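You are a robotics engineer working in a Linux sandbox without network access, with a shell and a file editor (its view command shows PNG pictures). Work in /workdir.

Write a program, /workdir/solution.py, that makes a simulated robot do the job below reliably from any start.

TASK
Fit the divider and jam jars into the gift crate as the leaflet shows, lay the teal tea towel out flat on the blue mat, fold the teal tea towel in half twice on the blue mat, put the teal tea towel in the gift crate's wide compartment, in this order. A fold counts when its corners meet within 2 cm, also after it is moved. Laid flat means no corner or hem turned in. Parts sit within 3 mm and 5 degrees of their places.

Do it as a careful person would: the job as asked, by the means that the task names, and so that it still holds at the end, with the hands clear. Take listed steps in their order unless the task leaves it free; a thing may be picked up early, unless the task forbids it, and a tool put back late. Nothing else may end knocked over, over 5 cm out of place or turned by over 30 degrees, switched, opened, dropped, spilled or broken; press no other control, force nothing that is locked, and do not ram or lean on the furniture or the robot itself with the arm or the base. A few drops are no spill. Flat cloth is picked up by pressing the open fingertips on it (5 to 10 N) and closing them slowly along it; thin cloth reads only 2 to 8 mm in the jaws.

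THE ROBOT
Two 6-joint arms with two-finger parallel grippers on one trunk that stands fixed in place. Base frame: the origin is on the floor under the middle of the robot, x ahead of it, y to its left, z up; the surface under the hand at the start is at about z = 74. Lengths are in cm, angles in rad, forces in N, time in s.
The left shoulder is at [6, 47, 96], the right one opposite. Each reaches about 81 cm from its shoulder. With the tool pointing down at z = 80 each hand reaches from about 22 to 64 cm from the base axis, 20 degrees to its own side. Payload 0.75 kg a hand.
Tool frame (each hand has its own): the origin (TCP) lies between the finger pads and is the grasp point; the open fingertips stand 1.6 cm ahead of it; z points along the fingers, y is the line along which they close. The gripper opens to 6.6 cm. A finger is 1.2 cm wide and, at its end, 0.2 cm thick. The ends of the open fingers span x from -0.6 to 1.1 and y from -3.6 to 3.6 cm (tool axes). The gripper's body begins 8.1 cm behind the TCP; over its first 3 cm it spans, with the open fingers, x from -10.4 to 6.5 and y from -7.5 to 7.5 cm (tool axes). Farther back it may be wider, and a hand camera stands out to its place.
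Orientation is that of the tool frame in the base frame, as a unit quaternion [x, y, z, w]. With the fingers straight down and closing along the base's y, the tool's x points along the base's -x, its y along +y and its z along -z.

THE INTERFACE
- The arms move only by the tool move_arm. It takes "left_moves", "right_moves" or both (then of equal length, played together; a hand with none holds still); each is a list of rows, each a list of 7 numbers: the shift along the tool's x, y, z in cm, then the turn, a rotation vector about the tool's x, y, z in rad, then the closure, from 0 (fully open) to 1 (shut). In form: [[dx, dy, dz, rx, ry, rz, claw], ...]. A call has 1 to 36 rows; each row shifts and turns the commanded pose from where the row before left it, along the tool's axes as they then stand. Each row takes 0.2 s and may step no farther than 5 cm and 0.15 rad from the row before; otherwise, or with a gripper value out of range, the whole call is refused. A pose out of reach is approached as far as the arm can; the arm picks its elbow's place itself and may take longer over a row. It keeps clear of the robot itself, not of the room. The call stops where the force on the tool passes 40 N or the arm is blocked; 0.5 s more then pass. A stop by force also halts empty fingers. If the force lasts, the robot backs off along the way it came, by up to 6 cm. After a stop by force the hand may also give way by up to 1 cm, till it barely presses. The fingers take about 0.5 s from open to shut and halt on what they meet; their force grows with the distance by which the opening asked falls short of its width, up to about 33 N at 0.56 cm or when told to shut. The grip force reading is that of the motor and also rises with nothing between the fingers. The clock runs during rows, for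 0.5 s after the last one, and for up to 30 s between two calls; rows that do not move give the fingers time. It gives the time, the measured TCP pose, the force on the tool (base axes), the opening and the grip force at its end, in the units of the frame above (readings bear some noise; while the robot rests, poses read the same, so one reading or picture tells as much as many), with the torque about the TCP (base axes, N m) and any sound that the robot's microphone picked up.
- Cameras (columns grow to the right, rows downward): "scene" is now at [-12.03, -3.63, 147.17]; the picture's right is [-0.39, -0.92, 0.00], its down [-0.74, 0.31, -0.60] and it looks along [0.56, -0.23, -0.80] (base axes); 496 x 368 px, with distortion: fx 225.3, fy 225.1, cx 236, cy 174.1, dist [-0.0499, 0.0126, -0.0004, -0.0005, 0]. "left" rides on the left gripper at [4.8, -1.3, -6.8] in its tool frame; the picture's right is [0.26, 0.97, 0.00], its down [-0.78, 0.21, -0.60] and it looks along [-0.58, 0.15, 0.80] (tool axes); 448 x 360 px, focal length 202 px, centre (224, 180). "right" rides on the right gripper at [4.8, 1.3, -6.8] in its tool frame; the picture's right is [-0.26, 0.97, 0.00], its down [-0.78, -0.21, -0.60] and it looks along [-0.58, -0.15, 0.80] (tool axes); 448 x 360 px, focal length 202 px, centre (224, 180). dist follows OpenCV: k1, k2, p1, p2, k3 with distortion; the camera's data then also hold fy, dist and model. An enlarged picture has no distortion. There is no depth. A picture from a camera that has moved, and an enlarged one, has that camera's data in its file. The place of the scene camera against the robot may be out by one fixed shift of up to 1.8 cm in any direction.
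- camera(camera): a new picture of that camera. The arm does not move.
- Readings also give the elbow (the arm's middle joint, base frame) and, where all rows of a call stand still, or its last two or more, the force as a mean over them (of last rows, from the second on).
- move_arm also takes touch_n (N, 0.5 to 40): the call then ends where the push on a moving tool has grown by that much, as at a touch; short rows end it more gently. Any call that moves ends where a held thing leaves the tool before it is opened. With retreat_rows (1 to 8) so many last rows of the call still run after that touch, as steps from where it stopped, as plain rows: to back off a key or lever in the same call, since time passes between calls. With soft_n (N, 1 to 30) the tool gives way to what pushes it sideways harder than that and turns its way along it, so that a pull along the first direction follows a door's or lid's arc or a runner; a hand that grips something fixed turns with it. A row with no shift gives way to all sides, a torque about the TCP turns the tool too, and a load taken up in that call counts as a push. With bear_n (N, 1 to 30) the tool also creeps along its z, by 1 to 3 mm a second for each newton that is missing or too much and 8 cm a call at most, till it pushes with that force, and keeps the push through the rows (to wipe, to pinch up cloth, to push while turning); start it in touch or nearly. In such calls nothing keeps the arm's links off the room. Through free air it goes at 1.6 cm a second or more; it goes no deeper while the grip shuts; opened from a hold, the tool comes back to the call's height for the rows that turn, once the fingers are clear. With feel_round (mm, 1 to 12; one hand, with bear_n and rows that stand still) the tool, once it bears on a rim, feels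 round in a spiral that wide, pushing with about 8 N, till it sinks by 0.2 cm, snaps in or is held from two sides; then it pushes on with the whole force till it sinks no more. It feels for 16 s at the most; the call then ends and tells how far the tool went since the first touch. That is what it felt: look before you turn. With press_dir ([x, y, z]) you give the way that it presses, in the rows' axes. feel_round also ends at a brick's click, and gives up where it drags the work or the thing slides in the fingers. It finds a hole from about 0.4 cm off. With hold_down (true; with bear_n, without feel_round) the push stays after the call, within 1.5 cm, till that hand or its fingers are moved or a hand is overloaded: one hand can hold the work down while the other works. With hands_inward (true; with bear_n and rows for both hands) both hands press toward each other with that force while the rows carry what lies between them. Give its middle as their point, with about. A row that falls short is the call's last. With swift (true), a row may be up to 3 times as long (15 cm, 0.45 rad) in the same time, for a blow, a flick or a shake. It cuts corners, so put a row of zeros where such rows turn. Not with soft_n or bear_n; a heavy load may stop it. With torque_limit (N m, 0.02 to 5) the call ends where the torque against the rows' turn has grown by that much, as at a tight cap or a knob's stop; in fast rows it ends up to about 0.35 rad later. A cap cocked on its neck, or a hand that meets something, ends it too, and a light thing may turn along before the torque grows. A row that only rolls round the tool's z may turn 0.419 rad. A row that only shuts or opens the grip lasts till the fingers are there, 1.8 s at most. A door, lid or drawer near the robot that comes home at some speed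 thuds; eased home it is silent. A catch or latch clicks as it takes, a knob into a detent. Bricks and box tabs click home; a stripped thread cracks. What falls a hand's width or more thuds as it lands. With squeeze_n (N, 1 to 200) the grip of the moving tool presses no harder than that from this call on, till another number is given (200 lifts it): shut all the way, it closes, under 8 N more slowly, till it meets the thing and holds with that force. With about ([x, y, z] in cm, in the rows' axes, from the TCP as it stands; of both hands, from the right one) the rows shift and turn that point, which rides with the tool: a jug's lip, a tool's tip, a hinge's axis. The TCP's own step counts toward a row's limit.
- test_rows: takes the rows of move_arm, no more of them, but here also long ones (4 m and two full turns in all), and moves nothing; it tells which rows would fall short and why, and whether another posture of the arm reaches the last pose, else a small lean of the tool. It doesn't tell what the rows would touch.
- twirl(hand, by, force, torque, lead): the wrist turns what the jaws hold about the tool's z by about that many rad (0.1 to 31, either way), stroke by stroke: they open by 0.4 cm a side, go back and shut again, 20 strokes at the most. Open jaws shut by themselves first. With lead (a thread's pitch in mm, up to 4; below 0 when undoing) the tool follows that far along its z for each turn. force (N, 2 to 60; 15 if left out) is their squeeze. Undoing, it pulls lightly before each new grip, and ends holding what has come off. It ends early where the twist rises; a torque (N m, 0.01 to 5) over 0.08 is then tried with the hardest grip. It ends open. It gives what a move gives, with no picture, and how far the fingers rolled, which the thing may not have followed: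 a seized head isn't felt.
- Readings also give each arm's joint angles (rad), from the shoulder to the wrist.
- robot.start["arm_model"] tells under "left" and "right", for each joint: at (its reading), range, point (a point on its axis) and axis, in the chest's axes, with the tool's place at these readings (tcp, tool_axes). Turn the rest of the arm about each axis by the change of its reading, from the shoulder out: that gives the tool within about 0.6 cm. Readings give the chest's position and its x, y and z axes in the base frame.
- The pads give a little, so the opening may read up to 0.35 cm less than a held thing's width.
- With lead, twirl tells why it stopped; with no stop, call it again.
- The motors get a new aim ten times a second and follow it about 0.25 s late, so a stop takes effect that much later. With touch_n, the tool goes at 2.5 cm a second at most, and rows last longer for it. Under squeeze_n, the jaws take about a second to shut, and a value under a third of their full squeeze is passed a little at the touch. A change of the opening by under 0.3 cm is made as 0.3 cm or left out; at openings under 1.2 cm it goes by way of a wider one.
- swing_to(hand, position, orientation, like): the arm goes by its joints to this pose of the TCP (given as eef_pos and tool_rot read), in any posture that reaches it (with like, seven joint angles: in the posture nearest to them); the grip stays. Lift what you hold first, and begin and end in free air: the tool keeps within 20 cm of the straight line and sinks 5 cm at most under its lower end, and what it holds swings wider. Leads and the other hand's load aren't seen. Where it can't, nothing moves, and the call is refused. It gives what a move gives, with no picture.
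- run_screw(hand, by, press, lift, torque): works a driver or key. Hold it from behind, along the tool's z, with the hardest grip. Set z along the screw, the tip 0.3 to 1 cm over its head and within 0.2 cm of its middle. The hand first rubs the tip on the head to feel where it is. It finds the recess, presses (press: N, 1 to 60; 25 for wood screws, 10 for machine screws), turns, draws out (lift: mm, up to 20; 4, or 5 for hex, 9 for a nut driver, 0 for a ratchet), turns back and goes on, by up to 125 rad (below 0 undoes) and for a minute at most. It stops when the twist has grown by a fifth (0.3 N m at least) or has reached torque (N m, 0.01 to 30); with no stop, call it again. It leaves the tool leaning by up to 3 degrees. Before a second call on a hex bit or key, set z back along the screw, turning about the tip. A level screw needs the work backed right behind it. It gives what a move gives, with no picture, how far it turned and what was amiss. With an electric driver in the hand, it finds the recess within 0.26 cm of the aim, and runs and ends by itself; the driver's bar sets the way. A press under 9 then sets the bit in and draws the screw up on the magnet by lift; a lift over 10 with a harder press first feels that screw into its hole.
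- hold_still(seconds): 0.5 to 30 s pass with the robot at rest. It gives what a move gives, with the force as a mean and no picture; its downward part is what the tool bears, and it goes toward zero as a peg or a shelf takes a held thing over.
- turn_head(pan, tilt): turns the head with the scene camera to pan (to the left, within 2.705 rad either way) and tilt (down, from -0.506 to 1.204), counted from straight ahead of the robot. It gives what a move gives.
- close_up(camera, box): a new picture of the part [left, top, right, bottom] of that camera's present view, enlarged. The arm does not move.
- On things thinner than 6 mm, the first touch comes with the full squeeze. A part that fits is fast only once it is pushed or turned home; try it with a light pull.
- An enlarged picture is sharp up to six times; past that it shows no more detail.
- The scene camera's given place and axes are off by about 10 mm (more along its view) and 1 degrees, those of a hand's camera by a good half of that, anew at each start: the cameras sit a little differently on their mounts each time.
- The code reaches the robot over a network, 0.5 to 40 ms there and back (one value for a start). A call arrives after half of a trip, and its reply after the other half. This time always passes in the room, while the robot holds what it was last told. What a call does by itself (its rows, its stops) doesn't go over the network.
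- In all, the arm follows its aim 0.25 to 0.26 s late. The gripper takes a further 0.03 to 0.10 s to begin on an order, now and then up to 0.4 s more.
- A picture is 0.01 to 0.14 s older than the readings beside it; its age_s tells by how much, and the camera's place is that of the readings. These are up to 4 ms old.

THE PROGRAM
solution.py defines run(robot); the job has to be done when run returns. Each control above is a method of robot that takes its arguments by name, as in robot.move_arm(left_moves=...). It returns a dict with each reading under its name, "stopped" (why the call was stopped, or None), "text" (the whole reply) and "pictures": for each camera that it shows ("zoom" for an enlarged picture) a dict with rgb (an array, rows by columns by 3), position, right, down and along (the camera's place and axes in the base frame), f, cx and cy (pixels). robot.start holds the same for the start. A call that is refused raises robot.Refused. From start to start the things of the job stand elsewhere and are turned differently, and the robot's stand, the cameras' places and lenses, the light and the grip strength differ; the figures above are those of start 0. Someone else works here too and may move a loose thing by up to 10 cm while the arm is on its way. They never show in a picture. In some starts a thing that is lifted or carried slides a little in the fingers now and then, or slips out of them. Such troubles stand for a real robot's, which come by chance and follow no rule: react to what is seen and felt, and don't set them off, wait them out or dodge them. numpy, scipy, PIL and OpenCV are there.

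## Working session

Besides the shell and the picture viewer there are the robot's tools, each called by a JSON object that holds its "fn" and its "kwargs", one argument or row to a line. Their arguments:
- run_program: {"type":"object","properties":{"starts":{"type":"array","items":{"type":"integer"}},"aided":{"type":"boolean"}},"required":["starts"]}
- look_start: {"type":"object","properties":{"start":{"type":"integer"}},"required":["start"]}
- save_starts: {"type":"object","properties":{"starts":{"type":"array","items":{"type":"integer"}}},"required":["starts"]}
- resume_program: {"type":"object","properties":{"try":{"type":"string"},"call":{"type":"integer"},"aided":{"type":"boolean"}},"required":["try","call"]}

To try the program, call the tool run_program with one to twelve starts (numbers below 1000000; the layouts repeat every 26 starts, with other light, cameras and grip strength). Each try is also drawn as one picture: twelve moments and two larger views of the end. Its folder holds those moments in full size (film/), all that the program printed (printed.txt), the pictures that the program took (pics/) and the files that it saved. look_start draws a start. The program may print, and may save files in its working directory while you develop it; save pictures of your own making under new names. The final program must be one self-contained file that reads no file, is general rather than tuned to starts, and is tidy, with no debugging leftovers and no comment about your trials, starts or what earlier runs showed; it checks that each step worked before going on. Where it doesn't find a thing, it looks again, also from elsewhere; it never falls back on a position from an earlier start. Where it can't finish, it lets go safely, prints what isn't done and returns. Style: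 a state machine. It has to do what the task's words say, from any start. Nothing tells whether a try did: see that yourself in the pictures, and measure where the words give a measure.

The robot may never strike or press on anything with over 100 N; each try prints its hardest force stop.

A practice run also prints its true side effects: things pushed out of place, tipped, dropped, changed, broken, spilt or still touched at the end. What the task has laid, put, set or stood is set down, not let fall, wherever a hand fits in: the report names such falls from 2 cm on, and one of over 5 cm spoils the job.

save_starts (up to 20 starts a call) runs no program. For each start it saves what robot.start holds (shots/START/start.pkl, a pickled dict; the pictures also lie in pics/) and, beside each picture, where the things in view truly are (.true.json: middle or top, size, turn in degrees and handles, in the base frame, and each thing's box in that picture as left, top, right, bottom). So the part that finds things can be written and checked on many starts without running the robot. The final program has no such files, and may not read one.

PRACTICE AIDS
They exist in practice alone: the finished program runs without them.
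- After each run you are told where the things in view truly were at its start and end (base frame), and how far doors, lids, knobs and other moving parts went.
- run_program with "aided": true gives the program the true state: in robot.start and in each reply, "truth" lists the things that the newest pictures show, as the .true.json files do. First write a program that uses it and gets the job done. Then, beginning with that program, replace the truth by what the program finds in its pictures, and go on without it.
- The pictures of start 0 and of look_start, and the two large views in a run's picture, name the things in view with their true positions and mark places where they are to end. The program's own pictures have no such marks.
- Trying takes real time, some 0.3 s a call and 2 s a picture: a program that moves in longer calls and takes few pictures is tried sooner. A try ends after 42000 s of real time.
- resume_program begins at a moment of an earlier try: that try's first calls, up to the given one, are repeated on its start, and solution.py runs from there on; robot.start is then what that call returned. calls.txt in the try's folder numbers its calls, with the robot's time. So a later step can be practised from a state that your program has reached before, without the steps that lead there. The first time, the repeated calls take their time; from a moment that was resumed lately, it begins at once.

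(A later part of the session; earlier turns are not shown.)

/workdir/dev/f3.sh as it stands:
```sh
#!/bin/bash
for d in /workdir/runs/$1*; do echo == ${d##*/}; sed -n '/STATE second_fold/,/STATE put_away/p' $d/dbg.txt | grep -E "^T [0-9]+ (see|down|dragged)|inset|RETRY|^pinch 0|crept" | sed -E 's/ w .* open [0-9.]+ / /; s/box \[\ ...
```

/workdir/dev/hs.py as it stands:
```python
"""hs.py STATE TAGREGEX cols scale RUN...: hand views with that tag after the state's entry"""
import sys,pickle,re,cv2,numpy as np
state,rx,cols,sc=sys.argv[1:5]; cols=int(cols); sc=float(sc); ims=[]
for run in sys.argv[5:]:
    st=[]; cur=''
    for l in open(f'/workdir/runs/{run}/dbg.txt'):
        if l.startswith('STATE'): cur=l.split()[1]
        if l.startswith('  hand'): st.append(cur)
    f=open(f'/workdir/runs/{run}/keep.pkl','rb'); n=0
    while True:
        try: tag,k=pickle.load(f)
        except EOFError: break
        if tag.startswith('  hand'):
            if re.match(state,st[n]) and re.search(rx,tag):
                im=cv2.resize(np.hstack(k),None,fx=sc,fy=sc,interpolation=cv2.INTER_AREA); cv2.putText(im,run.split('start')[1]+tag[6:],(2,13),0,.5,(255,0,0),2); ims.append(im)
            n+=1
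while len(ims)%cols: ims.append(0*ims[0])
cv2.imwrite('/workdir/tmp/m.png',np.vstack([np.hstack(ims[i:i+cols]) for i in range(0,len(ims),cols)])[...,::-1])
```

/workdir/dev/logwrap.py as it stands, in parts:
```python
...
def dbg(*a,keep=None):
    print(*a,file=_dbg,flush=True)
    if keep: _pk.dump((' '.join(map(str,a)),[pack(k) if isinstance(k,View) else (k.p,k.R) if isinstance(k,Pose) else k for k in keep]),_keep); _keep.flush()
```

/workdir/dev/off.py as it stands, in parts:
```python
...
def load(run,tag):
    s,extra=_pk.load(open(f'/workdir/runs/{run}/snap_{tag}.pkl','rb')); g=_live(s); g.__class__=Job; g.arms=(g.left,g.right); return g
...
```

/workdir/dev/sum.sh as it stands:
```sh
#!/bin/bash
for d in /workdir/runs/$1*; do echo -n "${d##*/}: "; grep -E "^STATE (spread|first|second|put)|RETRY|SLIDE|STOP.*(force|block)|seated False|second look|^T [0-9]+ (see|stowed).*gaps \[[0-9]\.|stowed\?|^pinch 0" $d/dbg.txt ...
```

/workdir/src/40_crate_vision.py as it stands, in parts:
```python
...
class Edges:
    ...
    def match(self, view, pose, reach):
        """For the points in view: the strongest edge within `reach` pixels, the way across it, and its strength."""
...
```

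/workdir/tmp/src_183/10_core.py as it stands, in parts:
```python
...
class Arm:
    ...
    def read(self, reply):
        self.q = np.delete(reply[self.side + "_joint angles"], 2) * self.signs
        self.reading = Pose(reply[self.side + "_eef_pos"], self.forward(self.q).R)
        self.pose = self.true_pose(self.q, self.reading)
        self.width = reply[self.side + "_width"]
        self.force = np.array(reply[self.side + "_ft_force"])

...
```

{"fn": "run_program", "kwargs": {
  "starts": [14,15,16,17,18,20,21,23,24,25,1,10],
  "aided": true
}}

```text
start 14: the program ran to its end; ended at 642 s after 404 calls; force stops 0; side effects: none; picture: runs/189_start14/film.png
truly, at the start (base frame, cm): crate divider middle [44.6, -43.8, 77.0], turned -80.0 degrees; strawberry jam jar middle [51.0, -54.7, 78.0], turned -80.0 degrees; quince jam jar middle [54.1, -47.6, 78.0], turned -80.0 degrees; gooseberry jam jar middle [42.1, -56.2, 78.0], turned -80.0 degrees; rhubarb jam jar middle [36.8, -50.5, 78.0], turned -80.0 degrees; blackberry jam jar middle [45.5, -49.1, 78.0], turned -80.0 degrees; teal tea towel middle [41.7, 20.7, 75.5], its own corners [[52.9, 6.2, 74.1], [62.7, 20.2, 74.1], [22.3, 18.9, 74.1], [30.9, 9.3, 74.1]], 37% lying open; blue mat top [45.0, -7.0, 74.0], turned -90.0 degrees; gift crate's wide compartment top [45.6, -49.8, 74.6], turned -80.0 degrees; gift crate middle [45.0, -46.3, 76.1], turned -80.0 degrees
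truly, at the end (base frame, cm): crate divider middle [43.6, -38.7, 77.0], turned -80.0 degrees; strawberry jam jar middle [32.7, -36.7, 78.0], turned -80.0 degrees; quince jam jar middle [38.0, -35.9, 78.0], turned -81.0 degrees; gooseberry jam jar middle [43.2, -35.1, 78.0], turned -81.0 degrees; rhubarb jam jar middle [48.5, -34.2, 78.0], turned -80.0 degrees; blackberry jam jar middle [53.5, -33.4, 78.0], turned -80.0 degrees; teal tea towel middle [45.2, -49.5, 75.3], its own corners [[35.0, -43.2, 75.1], [33.1, -44.3, 75.0], [33.1, -44.0, 74.8], [33.3, -43.5, 74.7]], 24% lying open; blue mat top [45.0, -7.0, 74.0], turned -90.0 degrees; gift crate's wide compartment top [45.5, -49.6, 74.6], turned -80.0 degrees; gift crate middle [45.0, -46.1, 76.1], turned -80.0 degrees
second_fold: the fingers missed a layer of the towel
second_fold: the fingers missed a layer of the towel
Done.

start 15: the program ran to its end; ended at 433 s after 279 calls; force stops 2, the hardest at 64 N; side effects: none; picture: runs/189_start15/film.png
truly, at the start (base frame, cm): crate divider middle [51.0, -53.6, 77.0], turned 111.0 degrees; strawberry jam jar middle [42.5, -44.3, 78.0], turned 111.0 degrees; quince jam jar middle [40.9, -51.9, 78.0], turned 111.0 degrees; gooseberry jam jar middle [50.9, -41.0, 78.0], turned 111.0 degrees; rhubarb jam jar middle [57.3, -45.5, 78.0], turned 111.0 degrees; blackberry jam jar middle [49.1, -48.7, 78.0], turned 111.0 degrees; teal tea towel middle [47.2, 18.5, 75.5], its own corners [[54.6, 1.9, 74.1], [67.5, 13.2, 74.1], [27.9, 21.2, 74.1], [34.3, 10.1, 74.1]], 37% lying open; blue mat top [45.0, -7.0, 74.0], turned -90.0 degrees; gift crate's wide compartment top [48.8, -48.0, 74.6], turned 111.0 degrees; gift crate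 middle [50.1, -51.3, 76.1], turned 111.0 degrees
truly, at the end (base frame, cm): crate divider middle [53.3, -58.6, 77.0], turned 112.0 degrees; strawberry jam jar middle [64.4, -58.0, 78.0], turned 112.0 degrees; quince jam jar middle [59.4, -59.9, 78.0], turned 112.0 degrees; gooseberry jam jar middle [54.5, -61.8, 78.0], turned 112.0 degrees; rhubarb jam jar middle [49.5, -63.9, 78.0], turned 112.0 degrees; blackberry jam jar middle [44.5, -65.7, 78.0], turned 118.0 degrees; teal tea towel middle [47.4, 16.1, 75.1], its own corners [[54.9, 1.8, 74.3], [67.4, 13.2, 74.1], [27.7, 21.4, 74.1], [35.3, 1.5, 74.1]], 48% lying open; blue mat top [45.0, -7.0, 74.0], turned -90.0 degrees; gift crate's wide compartment top [49.0, -48.2, 74.6], turned 112.0 degrees; gift crate middle [50.4, -51.5, 76.1], turned 112.0 degrees
place_jars: a part slipped out of the fingers
spread: the towel is not in the fingers
spread: it found no way there; nothing moved
spread: it found no way there; nothing moved
spread: the towel is not in the fingers
spread: the towel is not in the fingers
Not done: lay the towel out flat, fold the towel, fold the towel again, put the towel in the crate

start 16: the program ran to its end; ended at 521 s after 343 calls; force stops 0; side effects: none; picture: runs/189_start16/film.png
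truly, at the start (base frame, cm): crate divider middle [47.0, -41.7, 77.0], turned -99.0 degrees; strawberry jam jar middle [49.7, -54.1, 78.0], turned -99.0 degrees; quince jam jar middle [54.9, -48.3, 78.0], turned -99.0 degrees; gooseberry jam jar middle [40.8, -52.7, 78.0], turned -99.0 degrees; rhubarb jam jar middle [37.5, -45.7, 78.0], turned -99.0 degrees; blackberry jam jar middle [46.2, -47.0, 78.0], turned -99.0 degrees; teal tea towel middle [42.2, 23.7, 75.5], its own corners [[54.1, 9.9, 74.1], [63.2, 24.4, 74.1], [23.0, 20.7, 74.1], [32.5, 12.0, 74.1]], 37% lying open; blue mat top [40.0, -2.0, 74.0], turned -90.0 degrees; gift crate's wide compartment top [46.1, -47.7, 74.6], turned -99.0 degrees; gift crate middle [46.6, -44.2, 76.1], turned -99.0 degrees
truly, at the end (base frame, cm): crate divider middle [47.7, -36.6, 77.0], turned -98.0 degrees; strawberry jam jar middle [37.7, -31.5, 78.0], turned -98.0 degrees; quince jam jar middle [43.1, -32.4, 78.0], turned -99.0 degrees; gooseberry jam jar middle [48.4, -32.9, 78.0], turned -98.0 degrees; rhubarb jam jar middle [53.6, -33.8, 78.0], turned -98.0 degrees; blackberry jam jar middle [58.9, -34.5, 78.0], turned -98.0 degrees; teal tea towel middle [46.2, -47.7, 75.0], its own corners [[56.0, -56.3, 75.1], [56.4, -56.2, 75.0], [56.1, -56.8, 74.9], [56.1, -56.6, 74.7]], 26% lying open; blue mat top [40.0, -2.0, 74.0], turned -90.0 degrees; gift crate's wide compartment top [46.2, -47.6, 74.6], turned -98.0 degrees; gift crate middle [46.7, -44.0, 76.1], turned -98.0 degrees
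Done.

start 17: the program ran to its end; ended at 611 s after 383 calls; force stops 0; side effects: none; picture: runs/189_start17/film.png
truly, at the start (base frame, cm): crate divider middle [43.0, -48.0, 77.0], turned -90.0 degrees; strawberry jam jar middle [47.5, -59.8, 78.0], turned -90.0 degrees; quince jam jar middle [51.8, -53.3, 78.0], turned -90.0 degrees; gooseberry jam jar middle [38.5, -59.8, 78.0], turned -90.0 degrees; rhubarb jam jar middle [34.2, -53.3, 78.0], turned -90.0 degrees; blackberry jam jar middle [43.0, -53.3, 78.0], turned -90.0 degrees; teal tea towel middle [42.7, 16.1, 75.4], its own corners [[50.3, -0.6, 74.1], [63.0, 10.9, 74.1], [23.4, 18.5, 74.1], [29.5, 7.2, 74.1]], 37% lying open; blue mat top [45.0, -7.0, 74.0], turned -90.0 degrees; gift crate's wide compartment top [43.0, -54.1, 74.6], turned -90.0 degrees; gift crate middle [43.0, -50.5, 76.1], turned -90.0 degrees
truly, at the end (base frame, cm): crate divider middle [43.0, -42.7, 77.0], turned -90.0 degrees; strawberry jam jar middle [32.4, -39.0, 78.0], turned -90.0 degrees; quince jam jar middle [37.8, -39.2, 78.0], turned -90.0 degrees; gooseberry jam jar middle [43.1, -39.1, 78.0], turned -90.0 degrees; rhubarb jam jar middle [48.4, -39.2, 78.0], turned -89.0 degrees; blackberry jam jar middle [53.7, -39.1, 78.0], turned -90.0 degrees; teal tea towel middle [37.4, -3.4, 74.2], its own corners [[28.9, 18.9, 74.1], [29.0, 19.1, 74.3], [30.3, -26.0, 74.2], [30.5, -26.4, 74.1]], 50% lying open; blue mat top [45.0, -7.0, 74.0], turned -90.0 degrees; gift crate's wide compartment top [43.1, -53.8, 74.6], turned -90.0 degrees; gift crate middle [43.1, -50.3, 76.1], turned -90.0 degrees
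second_fold: the fingers missed a layer of the towel
second_fold: the fingers missed a layer of the towel
second_fold: the fingers missed a layer of the towel
second_fold: the fingers missed a layer of the towel
Not done: fold the towel again, put the towel in the crate

start 18: the program ran to its end; ended at 520 s after 343 calls; force stops 0; side effects: none; picture: runs/189_start18/film.png
truly, at the start (base frame, cm): crate divider middle [49.2, -42.7, 77.0], turned -95.0 degrees; strawberry jam jar middle [52.7, -54.8, 78.0], turned -95.0 degrees; quince jam jar middle [57.5, -48.7, 78.0], turned -95.0 degrees; gooseberry jam jar middle [43.7, -54.1, 78.0], turned -95.0 degrees; rhubarb jam jar middle [40.0, -47.3, 78.0], turned -95.0 degrees; blackberry jam jar middle [48.8, -48.0, 78.0], turned -95.0 degrees; teal tea towel middle [46.9, 21.2, 75.5], its own corners [[58.9, 7.4, 74.1], [67.8, 22.0, 74.1], [27.6, 18.2, 74.1], [37.3, 9.4, 74.1]], 37% lying open; blue mat top [45.0, -7.0, 74.0], turned -90.0 degrees; gift crate's wide compartment top [48.7, -48.8, 74.6], turned -95.0 degrees; gift crate middle [49.0, -45.2, 76.1], turned -95.0 degrees
truly, at the end (base frame, cm): crate divider middle [49.6, -37.4, 77.0], turned -95.0 degrees; strawberry jam jar middle [39.4, -32.9, 78.0], turned -95.0 degrees; quince jam jar middle [44.8, -33.3, 78.0], turned -95.0 degrees; gooseberry jam jar middle [50.1, -33.8, 78.0], turned -95.0 degrees; rhubarb jam jar middle [55.4, -34.2, 78.0], turned -95.0 degrees; blackberry jam jar middle [60.7, -34.5, 78.0], turned -94.0 degrees; teal tea towel middle [49.1, -49.0, 75.1], its own corners [[58.5, -57.5, 75.2], [59.7, -57.0, 75.0], [59.9, -56.9, 74.8], [60.1, -56.8, 74.7]], 25% lying open; blue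 mat top [45.0, -7.0, 74.0], turned -90.0 degrees; gift crate's wide compartment top [48.8, -48.4, 74.6], turned -95.0 degrees; gift crate middle [49.1, -44.9, 76.1], turned -95.0 degrees
Done.

start 20: the program ran to its end; ended at 591 s after 402 calls; force stops 0; side effects: none; picture: runs/189_start20/film.png
truly, at the start (base frame, cm): crate divider middle [46.2, -43.5, 77.0], turned -104.0 degrees; strawberry jam jar middle [47.7, -56.0, 78.0], turned -104.0 degrees; quince jam jar middle [53.4, -50.8, 78.0], turned -104.0 degrees; gooseberry jam jar middle [39.0, -53.8, 78.0], turned -104.0 degrees; rhubarb jam jar middle [36.4, -46.5, 78.0], turned -104.0 degrees; blackberry jam jar middle [44.9, -48.6, 78.0], turned -104.0 degrees; teal tea towel middle [41.5, 23.2, 75.5], its own corners [[53.9, 9.8, 74.1], [62.4, 24.6, 74.1], [22.3, 19.5, 74.1], [32.1, 11.0, 74.1]], 37% lying open; blue mat top [40.0, -7.0, 74.0], turned -90.0 degrees; gift crate's wide compartment top [44.7, -49.4, 74.6], turned -104.0 degrees; gift crate middle [45.6, -45.9, 76.1], turned -104.0 degrees
truly, at the end (base frame, cm): crate divider middle [47.4, -38.4, 77.0], turned -104.0 degrees; strawberry jam jar middle [38.1, -32.3, 78.0], turned -103.0 degrees; quince jam jar middle [43.1, -33.6, 78.0], turned -102.0 degrees; gooseberry jam jar middle [48.4, -35.0, 78.0], turned -107.0 degrees; rhubarb jam jar middle [53.5, -36.4, 78.0], turned -103.0 degrees; blackberry jam jar middle [58.5, -37.6, 78.0], turned -104.0 degrees; teal tea towel middle [44.8, -49.7, 74.9], its own corners [[53.4, -59.2, 75.2], [54.2, -59.1, 75.1], [54.1, -59.5, 74.8], [53.8, -59.7, 74.7]], 26% lying open; blue mat top [40.0, -7.0, 74.0], turned -90.0 degrees; gift crate's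 wide compartment top [44.8, -49.2, 74.6], turned -104.0 degrees; gift crate middle [45.6, -45.8, 76.1], turned -104.0 degrees
place_jars: a part slipped out of the fingers
place_jars: the green jar does not go into its pocket
Done.

start 21: the program ran to its end; ended at 327 s after 195 calls; force stops 0; side effects: none; picture: runs/189_start21/film.png
truly, at the start (base frame, cm): crate divider middle [43.0, -38.0, 77.0], turned -90.0 degrees; strawberry jam jar middle [47.5, -49.8, 78.0], turned -90.0 degrees; quince jam jar middle [51.8, -43.3, 78.0], turned -90.0 degrees; gooseberry jam jar middle [38.5, -49.8, 78.0], turned -90.0 degrees; rhubarb jam jar middle [34.2, -43.3, 78.0], turned -90.0 degrees; blackberry jam jar middle [43.0, -43.3, 78.0], turned -90.0 degrees; teal tea towel middle [45.4, 29.4, 75.5], its own corners [[58.3, 16.5, 74.1], [66.2, 31.7, 74.1], [26.4, 24.9, 74.1], [36.3, 16.7, 74.1]], 37% lying open; blue mat top [45.0, 3.0, 74.0], turned -90.0 degrees; gift crate's wide compartment top [43.0, -44.1, 74.6], turned -90.0 degrees; gift crate middle [43.0, -40.5, 76.1], turned -90.0 degrees
truly, at the end (base frame, cm): crate divider middle [44.0, -37.3, 78.8], turned -79.0 degrees; strawberry jam jar middle [47.8, -49.0, 78.0], turned -91.0 degrees; quince jam jar middle [52.1, -42.6, 78.0], turned -91.0 degrees; gooseberry jam jar middle [38.8, -48.9, 78.0], turned -91.0 degrees; rhubarb jam jar middle [34.5, -42.4, 78.0], turned -91.0 degrees; blackberry jam jar middle [43.3, -42.6, 78.0], turned -91.0 degrees; teal tea towel middle [45.4, 29.4, 75.5], its own corners [[58.3, 16.5, 74.1], [66.2, 31.7, 74.1], [26.4, 24.9, 74.1], [36.3, 16.7, 74.1]], 37% lying open; blue mat top [45.0, 3.0, 74.0], turned -90.0 degrees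; gift crate's wide compartment top [43.3, -43.2, 74.6], turned -91.0 degrees; gift crate middle [43.4, -39.7, 76.1], turned -91.0 degrees
place_divider: the divider does not go into its slots
place_divider: the divider is not where it was
place_divider: the divider is not where it was
place_divider: the divider is not where it was
place_divider: the divider is not where it was
place_divider: the divider is not where it was
place_divider: the divider is not where it was
place_divider: the divider is not where it was
Not done: fit the divider, fit the jars, lay the towel out flat, fold the towel, fold the towel again, put the towel in the crate

start 23: the program ran to its end; ended at 652 s after 434 calls; force stops 0; side effects: none; picture: runs/189_start23/film.png
truly, at the start (base frame, cm): crate divider middle [44.0, -45.0, 77.0], turned -161.0 degrees; strawberry jam jar middle [34.3, -53.1, 78.0], turned -161.0 degrees; quince jam jar middle [41.8, -55.0, 78.0], turned -161.0 degrees; gooseberry jam jar middle [31.3, -44.6, 78.0], turned -161.0 degrees; rhubarb jam jar middle [36.1, -38.4, 78.0], turned -161.0 degrees; blackberry jam jar middle [39.0, -46.7, 78.0], turned -161.0 degrees; teal tea towel middle [42.6, 23.1, 75.5], its own corners [[54.6, 9.4, 74.1], [63.5, 24.1, 74.1], [23.3, 19.9, 74.1], [32.6, 11.1, 74.1]], 37% lying open; blue mat top [45.0, -7.0, 74.0], turned -90.0 degrees; gift crate's wide compartment top [38.2, -47.0, 74.6], turned -161.0 degrees; gift crate middle [41.6, -45.8, 76.1], turned -161.0 degrees
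truly, at the end (base frame, cm): crate divider middle [49.4, -43.4, 77.0], turned -161.0 degrees; strawberry jam jar middle [49.3, -32.2, 78.0], turned -161.0 degrees; quince jam jar middle [50.9, -37.3, 78.0], turned -157.0 degrees; gooseberry jam jar middle [52.7, -42.4, 78.0], turned -161.0 degrees; rhubarb jam jar middle [54.3, -47.4, 78.0], turned -161.0 degrees; blackberry jam jar middle [56.2, -52.4, 78.0], turned -161.0 degrees; teal tea towel middle [38.3, -48.3, 74.9], its own corners [[35.6, -60.6, 75.2], [36.0, -61.2, 75.0], [35.3, -61.6, 74.9], [35.2, -61.6, 74.7]], 27% lying open; blue mat top [45.0, -7.0, 74.0], turned -90.0 degrees; gift crate's wide compartment top [38.7, -47.1, 74.6], turned -161.0 degrees; gift crate middle [42.1, -46.0, 76.1], turned -161.0 degrees
place_jars: the crate is not where it was
Done.

start 24: the program ran to its end; ended at 499 s after 330 calls; force stops 0; side effects: none; picture: runs/189_start24/film.png
truly, at the start (base frame, cm): crate divider middle [42.5, -45.4, 77.0], turned 170.0 degrees; strawberry jam jar middle [30.1, -47.9, 78.0], turned 170.0 degrees; quince jam jar middle [35.7, -53.2, 78.0], turned 170.0 degrees; gooseberry jam jar middle [31.6, -39.0, 78.0], turned 170.0 degrees; rhubarb jam jar middle [38.7, -35.9, 78.0], turned 170.0 degrees; blackberry jam jar middle [37.2, -44.5, 78.0], turned 170.0 degrees; teal tea towel middle [44.4, 20.1, 75.5], its own corners [[58.6, 8.6, 74.1], [65.0, 24.5, 74.1], [26.1, 13.7, 74.1], [36.8, 6.8, 74.1]], 37% lying open; blue mat top [45.0, -7.0, 74.0], turned -90.0 degrees; gift crate middle [40.0, -45.0, 76.1], turned 170.0 degrees
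truly, at the end (base frame, cm): crate divider middle [47.9, -46.5, 77.0], turned 170.0 degrees; strawberry jam jar middle [53.1, -36.6, 78.0], turned 170.0 degrees; quince jam jar middle [52.2, -42.0, 78.0], turned 170.0 degrees; gooseberry jam jar middle [51.2, -47.1, 78.0], turned 170.0 degrees; rhubarb jam jar middle [50.4, -52.3, 78.0], turned 170.0 degrees; blackberry jam jar middle [49.5, -57.6, 78.0], turned 170.0 degrees; teal tea towel middle [37.0, -44.6, 74.9], its own corners [[28.6, -54.2, 75.1], [28.7, -54.8, 75.0], [27.9, -54.5, 74.9], [27.6, -54.4, 74.7]], 26% lying open; blue mat top [45.0, -7.0, 74.0], turned -90.0 degrees; gift crate's wide compartment top [36.8, -44.6, 74.6], turned 170.0 degrees; gift crate middle [40.3, -45.2, 76.1], turned 170.0 degrees
Done.

start 25: the program ran to its end; ended at 514 s after 339 calls; force stops 0; side effects: none; picture: runs/189_start25/film.png
truly, at the start (base frame, cm): crate divider middle [42.4, -44.3, 77.0], turned -66.0 degrees; strawberry jam jar middle [51.3, -53.2, 78.0], turned -66.0 degrees; quince jam jar middle [52.6, -45.5, 78.0], turned -66.0 degrees; gooseberry jam jar middle [43.1, -56.9, 78.0], turned -66.0 degrees; rhubarb jam jar middle [36.5, -52.8, 78.0], turned -66.0 degrees; blackberry jam jar middle [44.6, -49.2, 78.0], turned -66.0 degrees; teal tea towel middle [43.6, 19.4, 75.5], its own corners [[57.0, 7.0, 74.1], [64.3, 22.5, 74.1], [24.9, 14.0, 74.1], [35.2, 6.5, 74.1]], 37% lying open; blue mat top [45.0, -7.0, 74.0], turned -90.0 degrees; gift crate's wide compartment top [44.9, -49.8, 74.6], turned -66.0 degrees; gift crate middle [43.4, -46.6, 76.1], turned -66.0 degrees
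truly, at the end (base frame, cm): crate divider middle [40.4, -39.5, 77.0], turned -66.0 degrees; strawberry jam jar middle [29.2, -40.6, 78.0], turned -65.0 degrees; quince jam jar middle [34.0, -38.4, 78.0], turned -65.0 degrees; gooseberry jam jar middle [38.9, -36.3, 78.0], turned -66.0 degrees; rhubarb jam jar middle [43.5, -34.1, 78.0], turned -66.0 degrees; blackberry jam jar middle [48.4, -31.8, 78.0], turned -65.0 degrees; teal tea towel middle [44.5, -49.9, 74.9], its own corners [[31.6, -48.1, 75.2], [31.4, -48.3, 75.0], [31.2, -48.0, 74.9], [31.2, -47.3, 74.7]], 27% lying open; blue mat top [45.0, -7.0, 74.0], turned -90.0 degrees; gift crate's wide compartment top [44.9, -49.7, 74.6], turned -66.0 degrees; gift crate middle [43.4, -46.4, 76.1], turned -66.0 degrees
Done.

start 1: the program ran to its end; ended at 503 s after 332 calls; force stops 0; side effects: none; picture: runs/189_start1/film.png
truly, at the start (base frame, cm): crate divider middle [37.8, -46.5, 77.0], turned -14.0 degrees; strawberry jam jar middle [50.3, -44.9, 78.0], turned -14.0 degrees; quince jam jar middle [45.0, -39.2, 78.0], turned -14.0 degrees; gooseberry jam jar middle [48.2, -53.7, 78.0], turned -14.0 degrees; rhubarb jam jar middle [40.8, -56.3, 78.0], turned -14.0 degrees; blackberry jam jar middle [42.9, -47.8, 78.0], turned -14.0 degrees; teal tea towel middle [44.0, 20.8, 75.5], its own corners [[54.7, 6.0, 74.1], [65.0, 19.7, 74.1], [24.6, 19.6, 74.1], [32.3, 9.9, 74.1]], 37% lying open; blue mat top [45.0, -7.0, 74.0], turned -90.0 degrees; gift crate's wide compartment top [43.7, -47.9, 74.6], turned -14.0 degrees; gift crate middle [40.2, -47.1, 76.1], turned -14.0 degrees
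truly, at the end (base frame, cm): crate divider middle [32.7, -45.4, 77.0], turned -13.0 degrees; strawberry jam jar middle [26.8, -54.8, 78.0], turned -14.0 degrees; quince jam jar middle [27.9, -49.5, 78.0], turned -14.0 degrees; gooseberry jam jar middle [29.0, -44.6, 78.0], turned -13.0 degrees; rhubarb jam jar middle [30.3, -39.3, 78.0], turned -14.0 degrees; blackberry jam jar middle [31.7, -34.1, 78.0], turned -14.0 degrees; teal tea towel middle [43.1, -48.3, 75.3], its own corners [[33.4, -55.9, 75.2], [34.1, -57.8, 75.5], [34.1, -57.8, 74.9], [33.7, -57.8, 74.7]], 24% lying open; blue mat top [45.0, -7.0, 74.0], turned -90.0 degrees; gift crate's wide compartment top [43.5, -47.9, 74.6], turned -13.0 degrees; gift crate middle [40.0, -47.1, 76.1], turned -13.0 degrees
Done.

start 10: the program ran to its end; ended at 532 s after 348 calls; force stops 0; side effects: none; picture: runs/189_start10/film.png
truly, at the start (base frame, cm): crate divider middle [47.2, -48.4, 77.0], turned 140.0 degrees; strawberry jam jar middle [35.3, -44.3, 78.0], turned 140.0 degrees; quince jam jar middle [37.5, -51.7, 78.0], turned 140.0 degrees; gooseberry jam jar middle [41.1, -37.4, 78.0], turned 140.0 degrees; rhubarb jam jar middle [48.8, -38.3, 78.0], turned 140.0 degrees; blackberry jam jar middle [43.2, -45.0, 78.0], turned 140.0 degrees; teal tea towel middle [44.0, 22.9, 75.5], its own corners [[47.5, 5.0, 74.1], [62.6, 13.2, 74.1], [25.8, 29.9, 74.1], [29.7, 17.5, 74.1]], 37% lying open; blue mat top [45.0, -7.0, 74.0], turned -90.0 degrees; gift crate's wide compartment top [42.6, -44.5, 74.6], turned 140.0 degrees; gift crate middle [45.3, -46.8, 76.1], turned 140.0 degrees
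truly, at the end (base frame, cm): crate divider middle [51.4, -52.0, 77.0], turned 140.0 degrees; strawberry jam jar middle [61.0, -46.2, 78.0], turned 140.0 degrees; quince jam jar middle [57.5, -50.1, 78.0], turned 140.0 degrees; gooseberry jam jar middle [54.1, -54.2, 78.0], turned 139.0 degrees; rhubarb jam jar middle [50.5, -58.3, 78.0], turned 140.0 degrees; blackberry jam jar middle [47.2, -62.4, 78.0], turned 140.0 degrees; teal tea towel middle [42.9, -45.0, 75.1], its own corners [[30.4, -49.6, 75.0], [29.7, -49.7, 74.7], [30.3, -47.6, 74.8], [30.2, -47.3, 74.7]], 27% lying open; blue mat top [45.0, -7.0, 74.0], turned -90.0 degrees; gift crate's wide compartment top [42.8, -44.8, 74.6], turned 140.0 degrees; gift crate middle [45.5, -47.1, 76.1], turned 140.0 degrees
Done.
```

```bash
cd /workdir; bash dev/sum.sh 189
```

```text
189_start1: spread 184;spread 195;first_fold 227;[0.3,0.4];second_fold 247;w0.28;[2.0,0.6,2.1,0.7,1.6,0.7];put_away 286;w0.41;stowed? 151 0.0 0.015;END [2.0,0.4,2.0,0.6,2.0,0.9]; jarF=0
189_start10: spread 197;spread 208;first_fold 240;[0.2,0.3];second_fold 260;w0.3;[1.0,0.3,2.2,2.1,2.1,2.1];put_away 299;w0.36;stowed? 168 0.0 0.079;stowed? 165 0.0 0.002;END [0.8,0.3,2.3,2.2,2.0,2.5]; jarF=2
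189_start14: spread 193;spread 204;first_fold 236;[0.2,0.3];second_fold 256;w0.19;RETRY second_fold the fingers missed a layer of the towel;[0.3,0.3];second_fold 286;w0.16;RETRY second_fold the fingers missed a layer of the towel;[0.2,0.3];second_fold 316;w0.26;[2.9,0.4,2.6,0.7,2.2,0.6];put_away 355;w0.49;stowed? 141 0.0 0.073;stowed? 166 0.0 0.005;END [2.2,0.5,1.8,0.4,2.1,0.9]; jarF=1
189_start15: RETRY place_jars a part slipped out of the fingers;spread 200;spread 211;RETRY spread the towel is not in the fingers;spread 231;STOP stopped in row 20 (right hand): the force on the tool passed its ;STOP stopped in row 4 (right hand): the force on the tool passed its l;RETRY spread it found no way there; nothing moved;spread 239;RETRY spread it found no way there; nothing moved;spread 248;RETRY spread the towel is not in the fingers;spread 258;RETRY spread the towel is not in the fingers; jarF=1
189_start16: spread 194;spread 205;first_fold 237;[0.2,0.1];second_fold 258;w0.26;[0.6,0.3,0.7,0.9,0.6,0.9];put_away 297;w0.43;stowed? 167 0.0 0.021;END [0.4,0.3,0.5,0.7,0.5,0.6]; jarF=1
189_start17: spread 199;spread 210;first_fold 242;[0.2,0.4];second_fold 262;w0.22;RETRY second_fold the fingers missed a layer of the towel;[0.2,0.4];second_fold 292;w0.28;RETRY second_fold the fingers missed a layer of the towel;[0.3,0.5];second_fold 322;w0.25;RETRY second_fold the fingers missed a layer of the towel;[0.3,0.5];second_fold 352;w0.27;RETRY second_fold the fingers missed a layer of the towel;[0.3,0.5]; jarF=2
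189_start18: spread 195;spread 206;first_fold 238;[0.3,0.5];second_fold 258;w0.3;[1.1,0.5,1.6,0.4,1.1,0.8];put_away 297;w0.49;stowed? 173 0.0 0.045;END [1.3,0.2,1.8,0.3,1.6,0.5]; jarF=1
189_start20: RETRY place_jars a part slipped out of the fingers;RETRY place_jars the green jar does not go into its pocket;spread 254;spread 265;first_fold 297;[0.2,0.3];second_fold 317;w0.25;[1.0,0.3,1.0,0.9,0.7,1.0];put_away 356;w0.43;stowed? 175 0.0 0.015;END [0.8,0.4,0.8,0.5,0.9,0.8]; jarF=5
189_start21: seated False [-7.57 -0.2   6.8 ];seated False [-7.82  0.    6.68];seated False [-7.77  0.38  6.65];seated False [-7.83  0.    6.56];RETRY place_divider the divider does not go into its slots;RETRY place_divider the divider is not where it was;RETRY place_divider the divider is not where it was;RETRY place_divider the divider is not where it was;RETRY place_divider the divider is not where it was;RETRY place_divider the divider is not where it was;RETRY place_divider the divider is not where it was;RETRY place_divider the divider is not where it was; jarF=0
189_start23: RETRY place_jars the crate is not where it was;spread 221;spread 232;spread 264;spread 296;first_fold 329;[0.2,0.6];second_fold 349;w0.29;[1.1,0.5,1.0,1.3,1.1,0.8];put_away 388;w0.43;stowed? 180 0.0 0.006;END [0.7,0.2,1.2,0.8,1.1,0.9]; jarF=2
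189_start24: spread 182;spread 193;first_fold 225;[0.2,0.4];second_fold 245;w0.25;[0.6,0.4,1.0,0.6,0.7,0.7];put_away 284;w0.41;stowed? 183 0.0 0.019;END [0.6,0.4,1.1,0.9,0.8,1.2]; jarF=0
189_start25: spread 191;spread 202;first_fold 234;[0.2,0.4];second_fold 254;w0.24;[0.5,0.3,0.9,0.5,0.5,0.8];put_away 293;w0.38;stowed? 163 0.0 0.025;END [0.3,0.7,1.0,0.4,0.5,1.1]; jarF=1
```

```bash
cd /workdir && bash dev/f3.sh '189_start1' 2>/dev/null | sed -n '/start1$/,/start14/p' | cut -c1-150; python3 dev/hs.py second 'scooped|shut' 4 0.6 189_start17 189_start14 189_start1 189_start10 189_start18
```

```text
== 189_start1
pinch 0.28 [36.37 16.41 74.96]
T 273 dragged [[30.2,40.9,75.4],[31.2,40.8,76.8],[28.6,-3.2,74.3],[28.4,-3.7,74.1]]
  inset 6.4 lip 3.2 [-0.04 -1.  ]
  crept [0. 0.] [28.4  -3.48]
  crept [0. 0.] [28.4  -3.48]
T 279 down  [[28.2,-1.9,75.7],[29.3,-2.9,76.5],[28.6,-3.2,74.3],[28.5,-3.7,74.1]]
T 286 see  [[27.6,-1.9,74.5],[28.7,-3.6,74.8],[28.6,-3.1,74.3],[28.5,-3.7,74.1]] gaps [2.0,0.6,2.1,0.7,1.6,0.7]
== 189_start10
pinch 0.3 [36.16 17.02 75.07]
T 286 dragged [[30.8,39.3,77.7],[29.8,39.2,77.7],[29.2,-3.4,74.3],[29.0,-3.5,74.1]]
  inset 6.7 lip 3.5 [-0.01 -1.  ]
  crept [0.  0.1] [28.93 -3.54]
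  crept [0. 0.] [28.93 -3.54]
T 292 down  [[30.2,1.8,77.9],[29.7,-1.3,77.8],[29.2,-3.2,74.3],[29.0,-3.4,74.1]]
T 299 see  [[30.5,-5.3,74.4],[29.7,-5.9,74.1],[28.9,-4.0,74.3],[28.7,-4.1,74.1]] gaps [1.0,0.3,2.2,2.1,2.1,2.1]
== 189_start14
```

View /workdir/tmp/m.png

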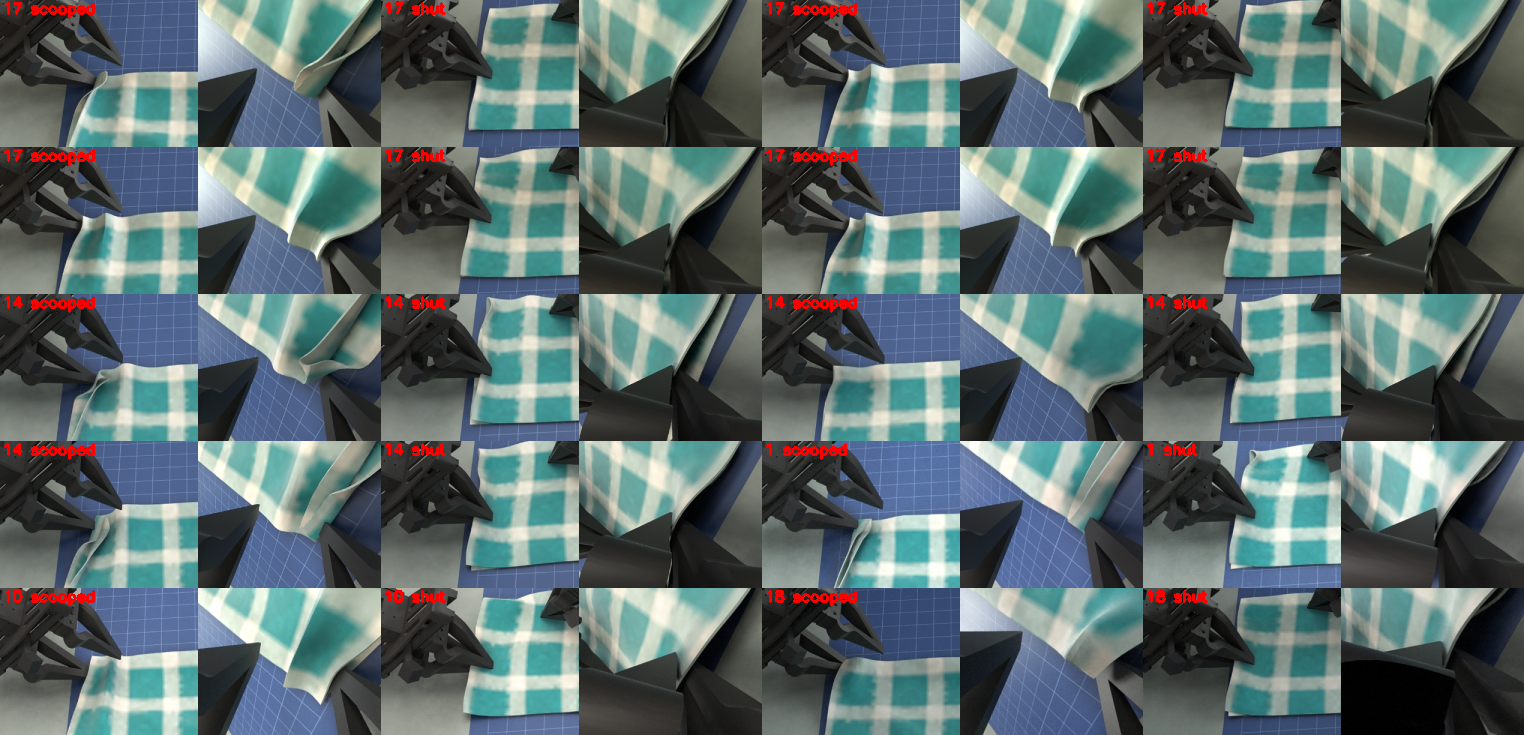

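```bash
cd /workdir && grep -E "lifted|behind" runs/189_start{17,14}/dbg.txt | sed -E 's/box \[\[[^]]*\], \[[^]]*\], \[[^]]*\], \[[^]]*\]\]//' | cut -c10-140 | head -14; grep -n "LIP" tmp/src_166/70_folder.py | head -2; cat > dev/hs2.py <<'E'
"""hs2.py STATE INDEX(es) cols scale RUN...: n-th hand view after the state's entry"""
import sys,pickle,re,cv2,numpy as np
state,idx,cols,sc=sys.argv[1:5]; cols=int(cols); sc=float(sc); ims=[]; idx=eval('['+idx+']')
for run in sys.argv[5:]:
    st=[]; cur=''; c=0
    for l in open(f'/workdir/runs/{run}/dbg.txt'):
        if l.startswith('STATE'): cur=l.split()[1]; c=0
        if l.startswith('  hand'): st.append((cur,c)); c+=1
    f=open(f'/workdir/runs/{run}/keep.pkl','rb'); n=0
    while True:
        try: tag,k=pickle.load(f)
        except EOFError: break
        if tag.startswith('  hand'):
            if re.match(state,st[n][0]) and st[n][1] in idx:
                im=cv2.resize(np.hstack(k),None,fx=sc,fy=sc,interpolation=cv2.INTER_AREA); cv2.putText(im,run.replace('_start','/')+tag[6:],(2,13),0,.5,(255,0,0),2); ims.append(im)
            n+=1
while len(ims)%cols: ims.append(0*ims[0])
cv2.imwrite('/workdir/tmp/m.png',np.vstack([np.hstack(ims[i:i+cols]) for i in range(0,len(ims),cols)])[...,::-1])
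E
python3 dev/hs2.py second 0 3 0.75 168_start{0,1,2,3,4,5,6,7,11}
```

```text
start17/dbg.txt:  behind 0.33
start17/dbg.txt:T 284 lifted w 0.22 0.0 top 79.8 open 0.48 [[30.0, 16.1, 79.1], [30.1, 16.0, 79.2], [30.2, -26.9, 74.2], [30.4, -27
start17/dbg.txt:  behind 0.31
start17/dbg.txt:T 314 lifted w 0.24 0.0 top 80.1 open 0.48 [[29.8, 16.0, 79.3], [30.0, 15.9, 79.5], [30.1, -26.5, 74.2], [30.4, -26
start17/dbg.txt:  behind 0.37
start17/dbg.txt:T 344 lifted w 0.25 0.0 top 80.5 open 0.47 [[29.6, 16.3, 79.1], [29.7, 16.2, 79.4], [30.2, -26.3, 74.2], [30.4, -26
start17/dbg.txt:  behind 0.38
start17/dbg.txt:T 374 lifted w 0.27 0.0 top 80.5 open 0.46 [[29.1, 16.5, 79.2], [29.4, 16.4, 79.5], [30.2, -26.0, 74.2], [30.5, -26
start14/dbg.txt:  behind 0.84
start14/dbg.txt:T 278 lifted w 0.18 0.0 top 79.7 open 0.5 [[29.1, 18.1, 74.1], [29.6, 15.7, 79.3], [29.9, -27.1, 74.3], [29.7, -27.
start14/dbg.txt:  behind 0.84
start14/dbg.txt:T 308 lifted w 0.16 0.0 top 79.9 open 0.5 [[28.8, 18.0, 74.1], [29.2, 16.3, 78.6], [29.9, -27.0, 74.3], [29.7, -27.
start14/dbg.txt:  behind 0.21
start14/dbg.txt:T 338 lifted w 0.24 0.0 top 80.5 open 0.47 [[28.1, 15.2, 78.9], [28.8, 15.0, 80.1], [30.0, -26.7, 74.3], [29.8, -26
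9:LIP = 3.0
309:        spot = far + unit(near - far) * (TOWEL[1] / 2 - inset) + LIP * way
```

View /workdir/tmp/m.png

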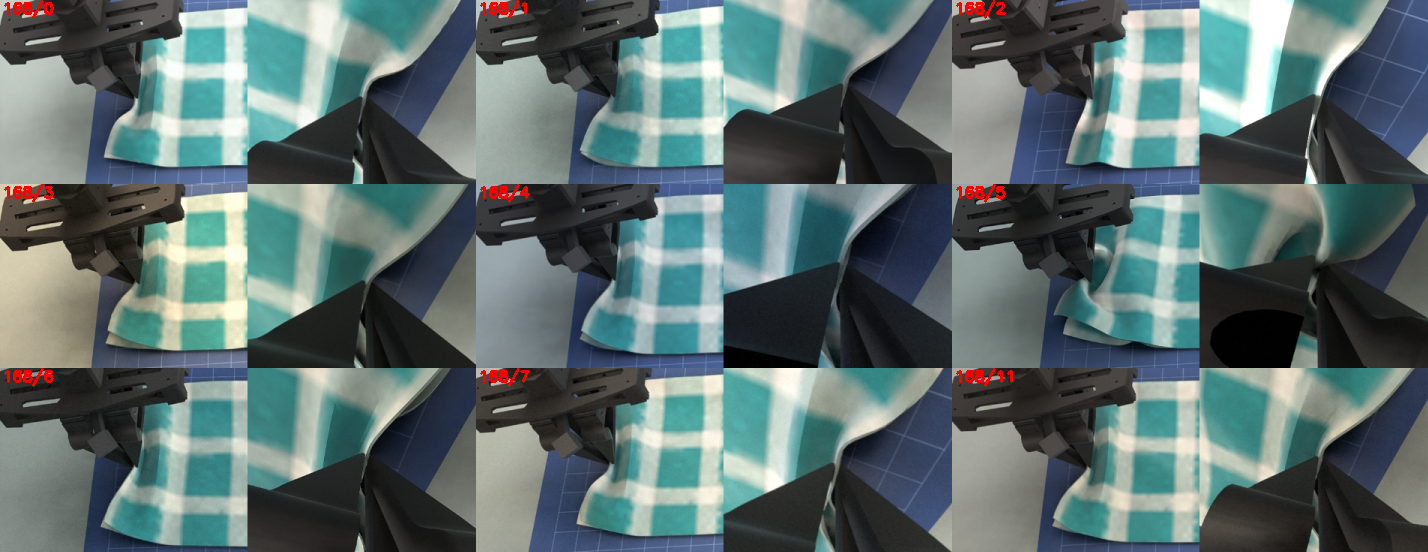

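```bash
cd /workdir && cat > dev/f4.py <<'E'
import glob,re,sys,numpy as np
np.set_printoptions(precision=1,suppress=True,linewidth=200,sign='+',floatmode='fixed')
for pat in sys.argv[1:]:
  for d in sorted(glob.glob('/workdir/runs/'+pat+'*')):
    txt=open(d+'/dbg.txt').read()
    if ' dragged ' not in txt: continue
    i=txt.rfind('STATE second_fold',0,txt.rindex(' dragged ')); j=txt.rfind('\nT ',0,i); S={}; last=None
    for l in txt[max(j,0):].split('STATE put_away')[0].split('\n'):
        m=re.match(r'T \d+ (\w+) .*(\[\[[^\[\]]*\](, \[[^\[\]]*\]){3}\]) gaps',l)
        if m: k=m.group(1); S[k if k!='see' or 'dragged' in S else 'pre']=np.array(eval(m.group(2)))
    t=int(S['see'][1,2]<S['see'][0,2]); # index of the strip's top ply (inner after the fold)
    t=1 if S.get('pre') is None else int(S['pre'][1,2]>S['pre'][0,2])
    o=lambda k:(S[k][1-t]-S[k][t]) if k in S else ''
    b=S['see'][2:].mean(0); m=re.findall(r'inset ([\d.]+) lip ([\d.]+)',txt)
    print(d.split('/')[-1].replace('_start','/').ljust(7),'pre',o('pre')[:2],'held',o('held'),'drag',o('dragged'),'END outer',(S['see'][1-t]-b)[:2],'inner',(S['see'][t]-b)[:2],'bottom moved',(b-S['rolled'][2:].mean(0))[:2],*m[-1:] )
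E
python3 dev/f4.py 168 187 188 189
```

```text
168/0   pre [-0.1 +0.0] held  drag [+0.0 +0.1 -0.5] END outer [+0.1 -0.1] inner [+0.2 -0.5] bottom moved [-0.0 +0.1]
168/1   pre [+0.1 +0.1] held  drag [-0.9 -4.5 -2.0] END outer [ -3.1 +19.7] inner [-0.0 -1.8] bottom moved [-0.1 -0.6]
168/11  pre [+0.1 +0.0] held  drag [+2.1 +1.4 +0.4] END outer [-0.2 +0.5] inner [-0.6 -0.4] bottom moved [-0.2 +0.0]
168/12  pre [+0.2 +0.6] held  drag [+0.0 +0.6 -1.8] END outer [-0.1 +0.4] inner [-0.1 -0.2] bottom moved [-0.1 +0.6]
168/2   pre [+0.3 +0.1] held  drag [+0.2 +0.3 -0.7] END outer [+0.3 -0.0] inner [+0.1 -0.5] bottom moved [+0.0 +0.4]
168/3   pre [-0.1 +0.1] held  drag [-0.5 +0.1 -0.8] END outer [-0.1 +0.1] inner [+0.2 -1.0] bottom moved [-0.1 +0.0]
168/4   pre [+0.0 -0.1] held  drag [-0.1 +0.3 -0.9] END outer [-0.2 +0.3] inner [-0.1 -0.5] bottom moved [-0.1 +0.2]
168/5   pre [-0.2 -0.1] held  drag [-0.8 +0.1 -2.0] END outer [+1.2 +1.2] inner [+1.2 -2.6] bottom moved [+0.0 -0.1]
168/6   pre [+0.0 +0.2] held  drag [+0.1 +0.5 -0.7] END outer [-0.3 +0.2] inner [-0.3 -0.2] bottom moved [-0.1 +0.3]
168/7   pre [+0.2 +0.2] held  drag [+0.4 +0.3 -1.2] END outer [+0.1 +0.2] inner [-0.4 +0.2] bottom moved [-0.2 +0.3]
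187/22  pre [+0.0 +0.1] held [-0.3 +0.1 -0.4] drag [-0.5 +0.3 -0.3] END outer [+0.2 -0.3] inner [+0.5 -1.0] bottom moved [-0.1 -0.7] ('6.3', '3.3')
188/17  pre [+0.1 +0.4] held [-0.1 +0.2 -0.2] drag [-0.1 +0.2 +0.1] END outer [+0.5 -0.6] inner [+0.8 -0.9] bottom moved [+0.3 +0.2] ('6.4', '3.4')
189/1   pre [+0.2 +0.2] held [-0.6 -0.2 -0.2] drag [-1.0 +0.1 -1.4] END outer [-0.9 +1.5] inner [+0.1 -0.2] bottom moved [+0.1 -0.1] ('6.4', '3.2')
189/10  pre [+0.0 +0.1] held [+0.5 +0.0 -0.1] drag [+1.0 +0.1 +0.0] END outer [+1.7 -1.2] inner [+0.9 -1.9] bottom moved [-0.3 -0.8] ('6.7', '3.5')
189/14  pre [+0.0 +0.2] held [-0.3 -0.5 -0.8] drag [-0.7 +0.1 -1.3] END outer [+0.1 +2.2] inner [+0.2 -0.6] bottom moved [-0.7 +0.5] ('6.3', '3.2')
189/16  pre [-0.1 +0.0] held [-0.4 +0.1 -0.3] drag [-0.6 +0.3 -0.2] END outer [+0.4 +0.0] inner [+0.8 -0.4] bottom moved [-0.1 +0.2] ('6.6', '3.8')
189/18  pre [-0.1 -0.3] held [-0.5 -0.4 -0.2] drag [-0.6 +0.0 -0.5] END outer [-0.4 +1.3] inner [+0.3 +0.4] bottom moved [+0.0 +0.1] ('6.5', '3.8')
189/20  pre [+0.2 +0.1] held [-0.4 +0.1 -0.2] drag [-0.5 +0.4 -0.3] END outer [+0.4 +0.6] inner [+0.8 -0.3] bottom moved [+0.1 -0.8] ('6.7', '3.8')
189/23  pre [+0.0 +0.0] held [-0.3 -0.2 -0.2] drag [-0.7 +0.2 -0.3] END outer [+0.4 +0.7] inner [+0.9 -0.2] bottom moved [-0.1 +0.2] ('7.0', '3.8')
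189/24  pre [+0.1 +0.0] held [-0.5 +0.1 -0.2] drag [-0.5 +0.1 -0.2] END outer [+0.4 +0.4] inner [+0.6 -0.0] bottom moved [+0.1 +0.0] ('6.7', '3.7')
189/25  pre [+0.1 +0.2] held [-0.4 +0.1 -0.3] drag [-0.6 +0.2 -0.2] END outer [+0.2 +0.3] inner [+0.5 +0.0] bottom moved [+0.0 -0.3] ('6.9', '3.5')
```

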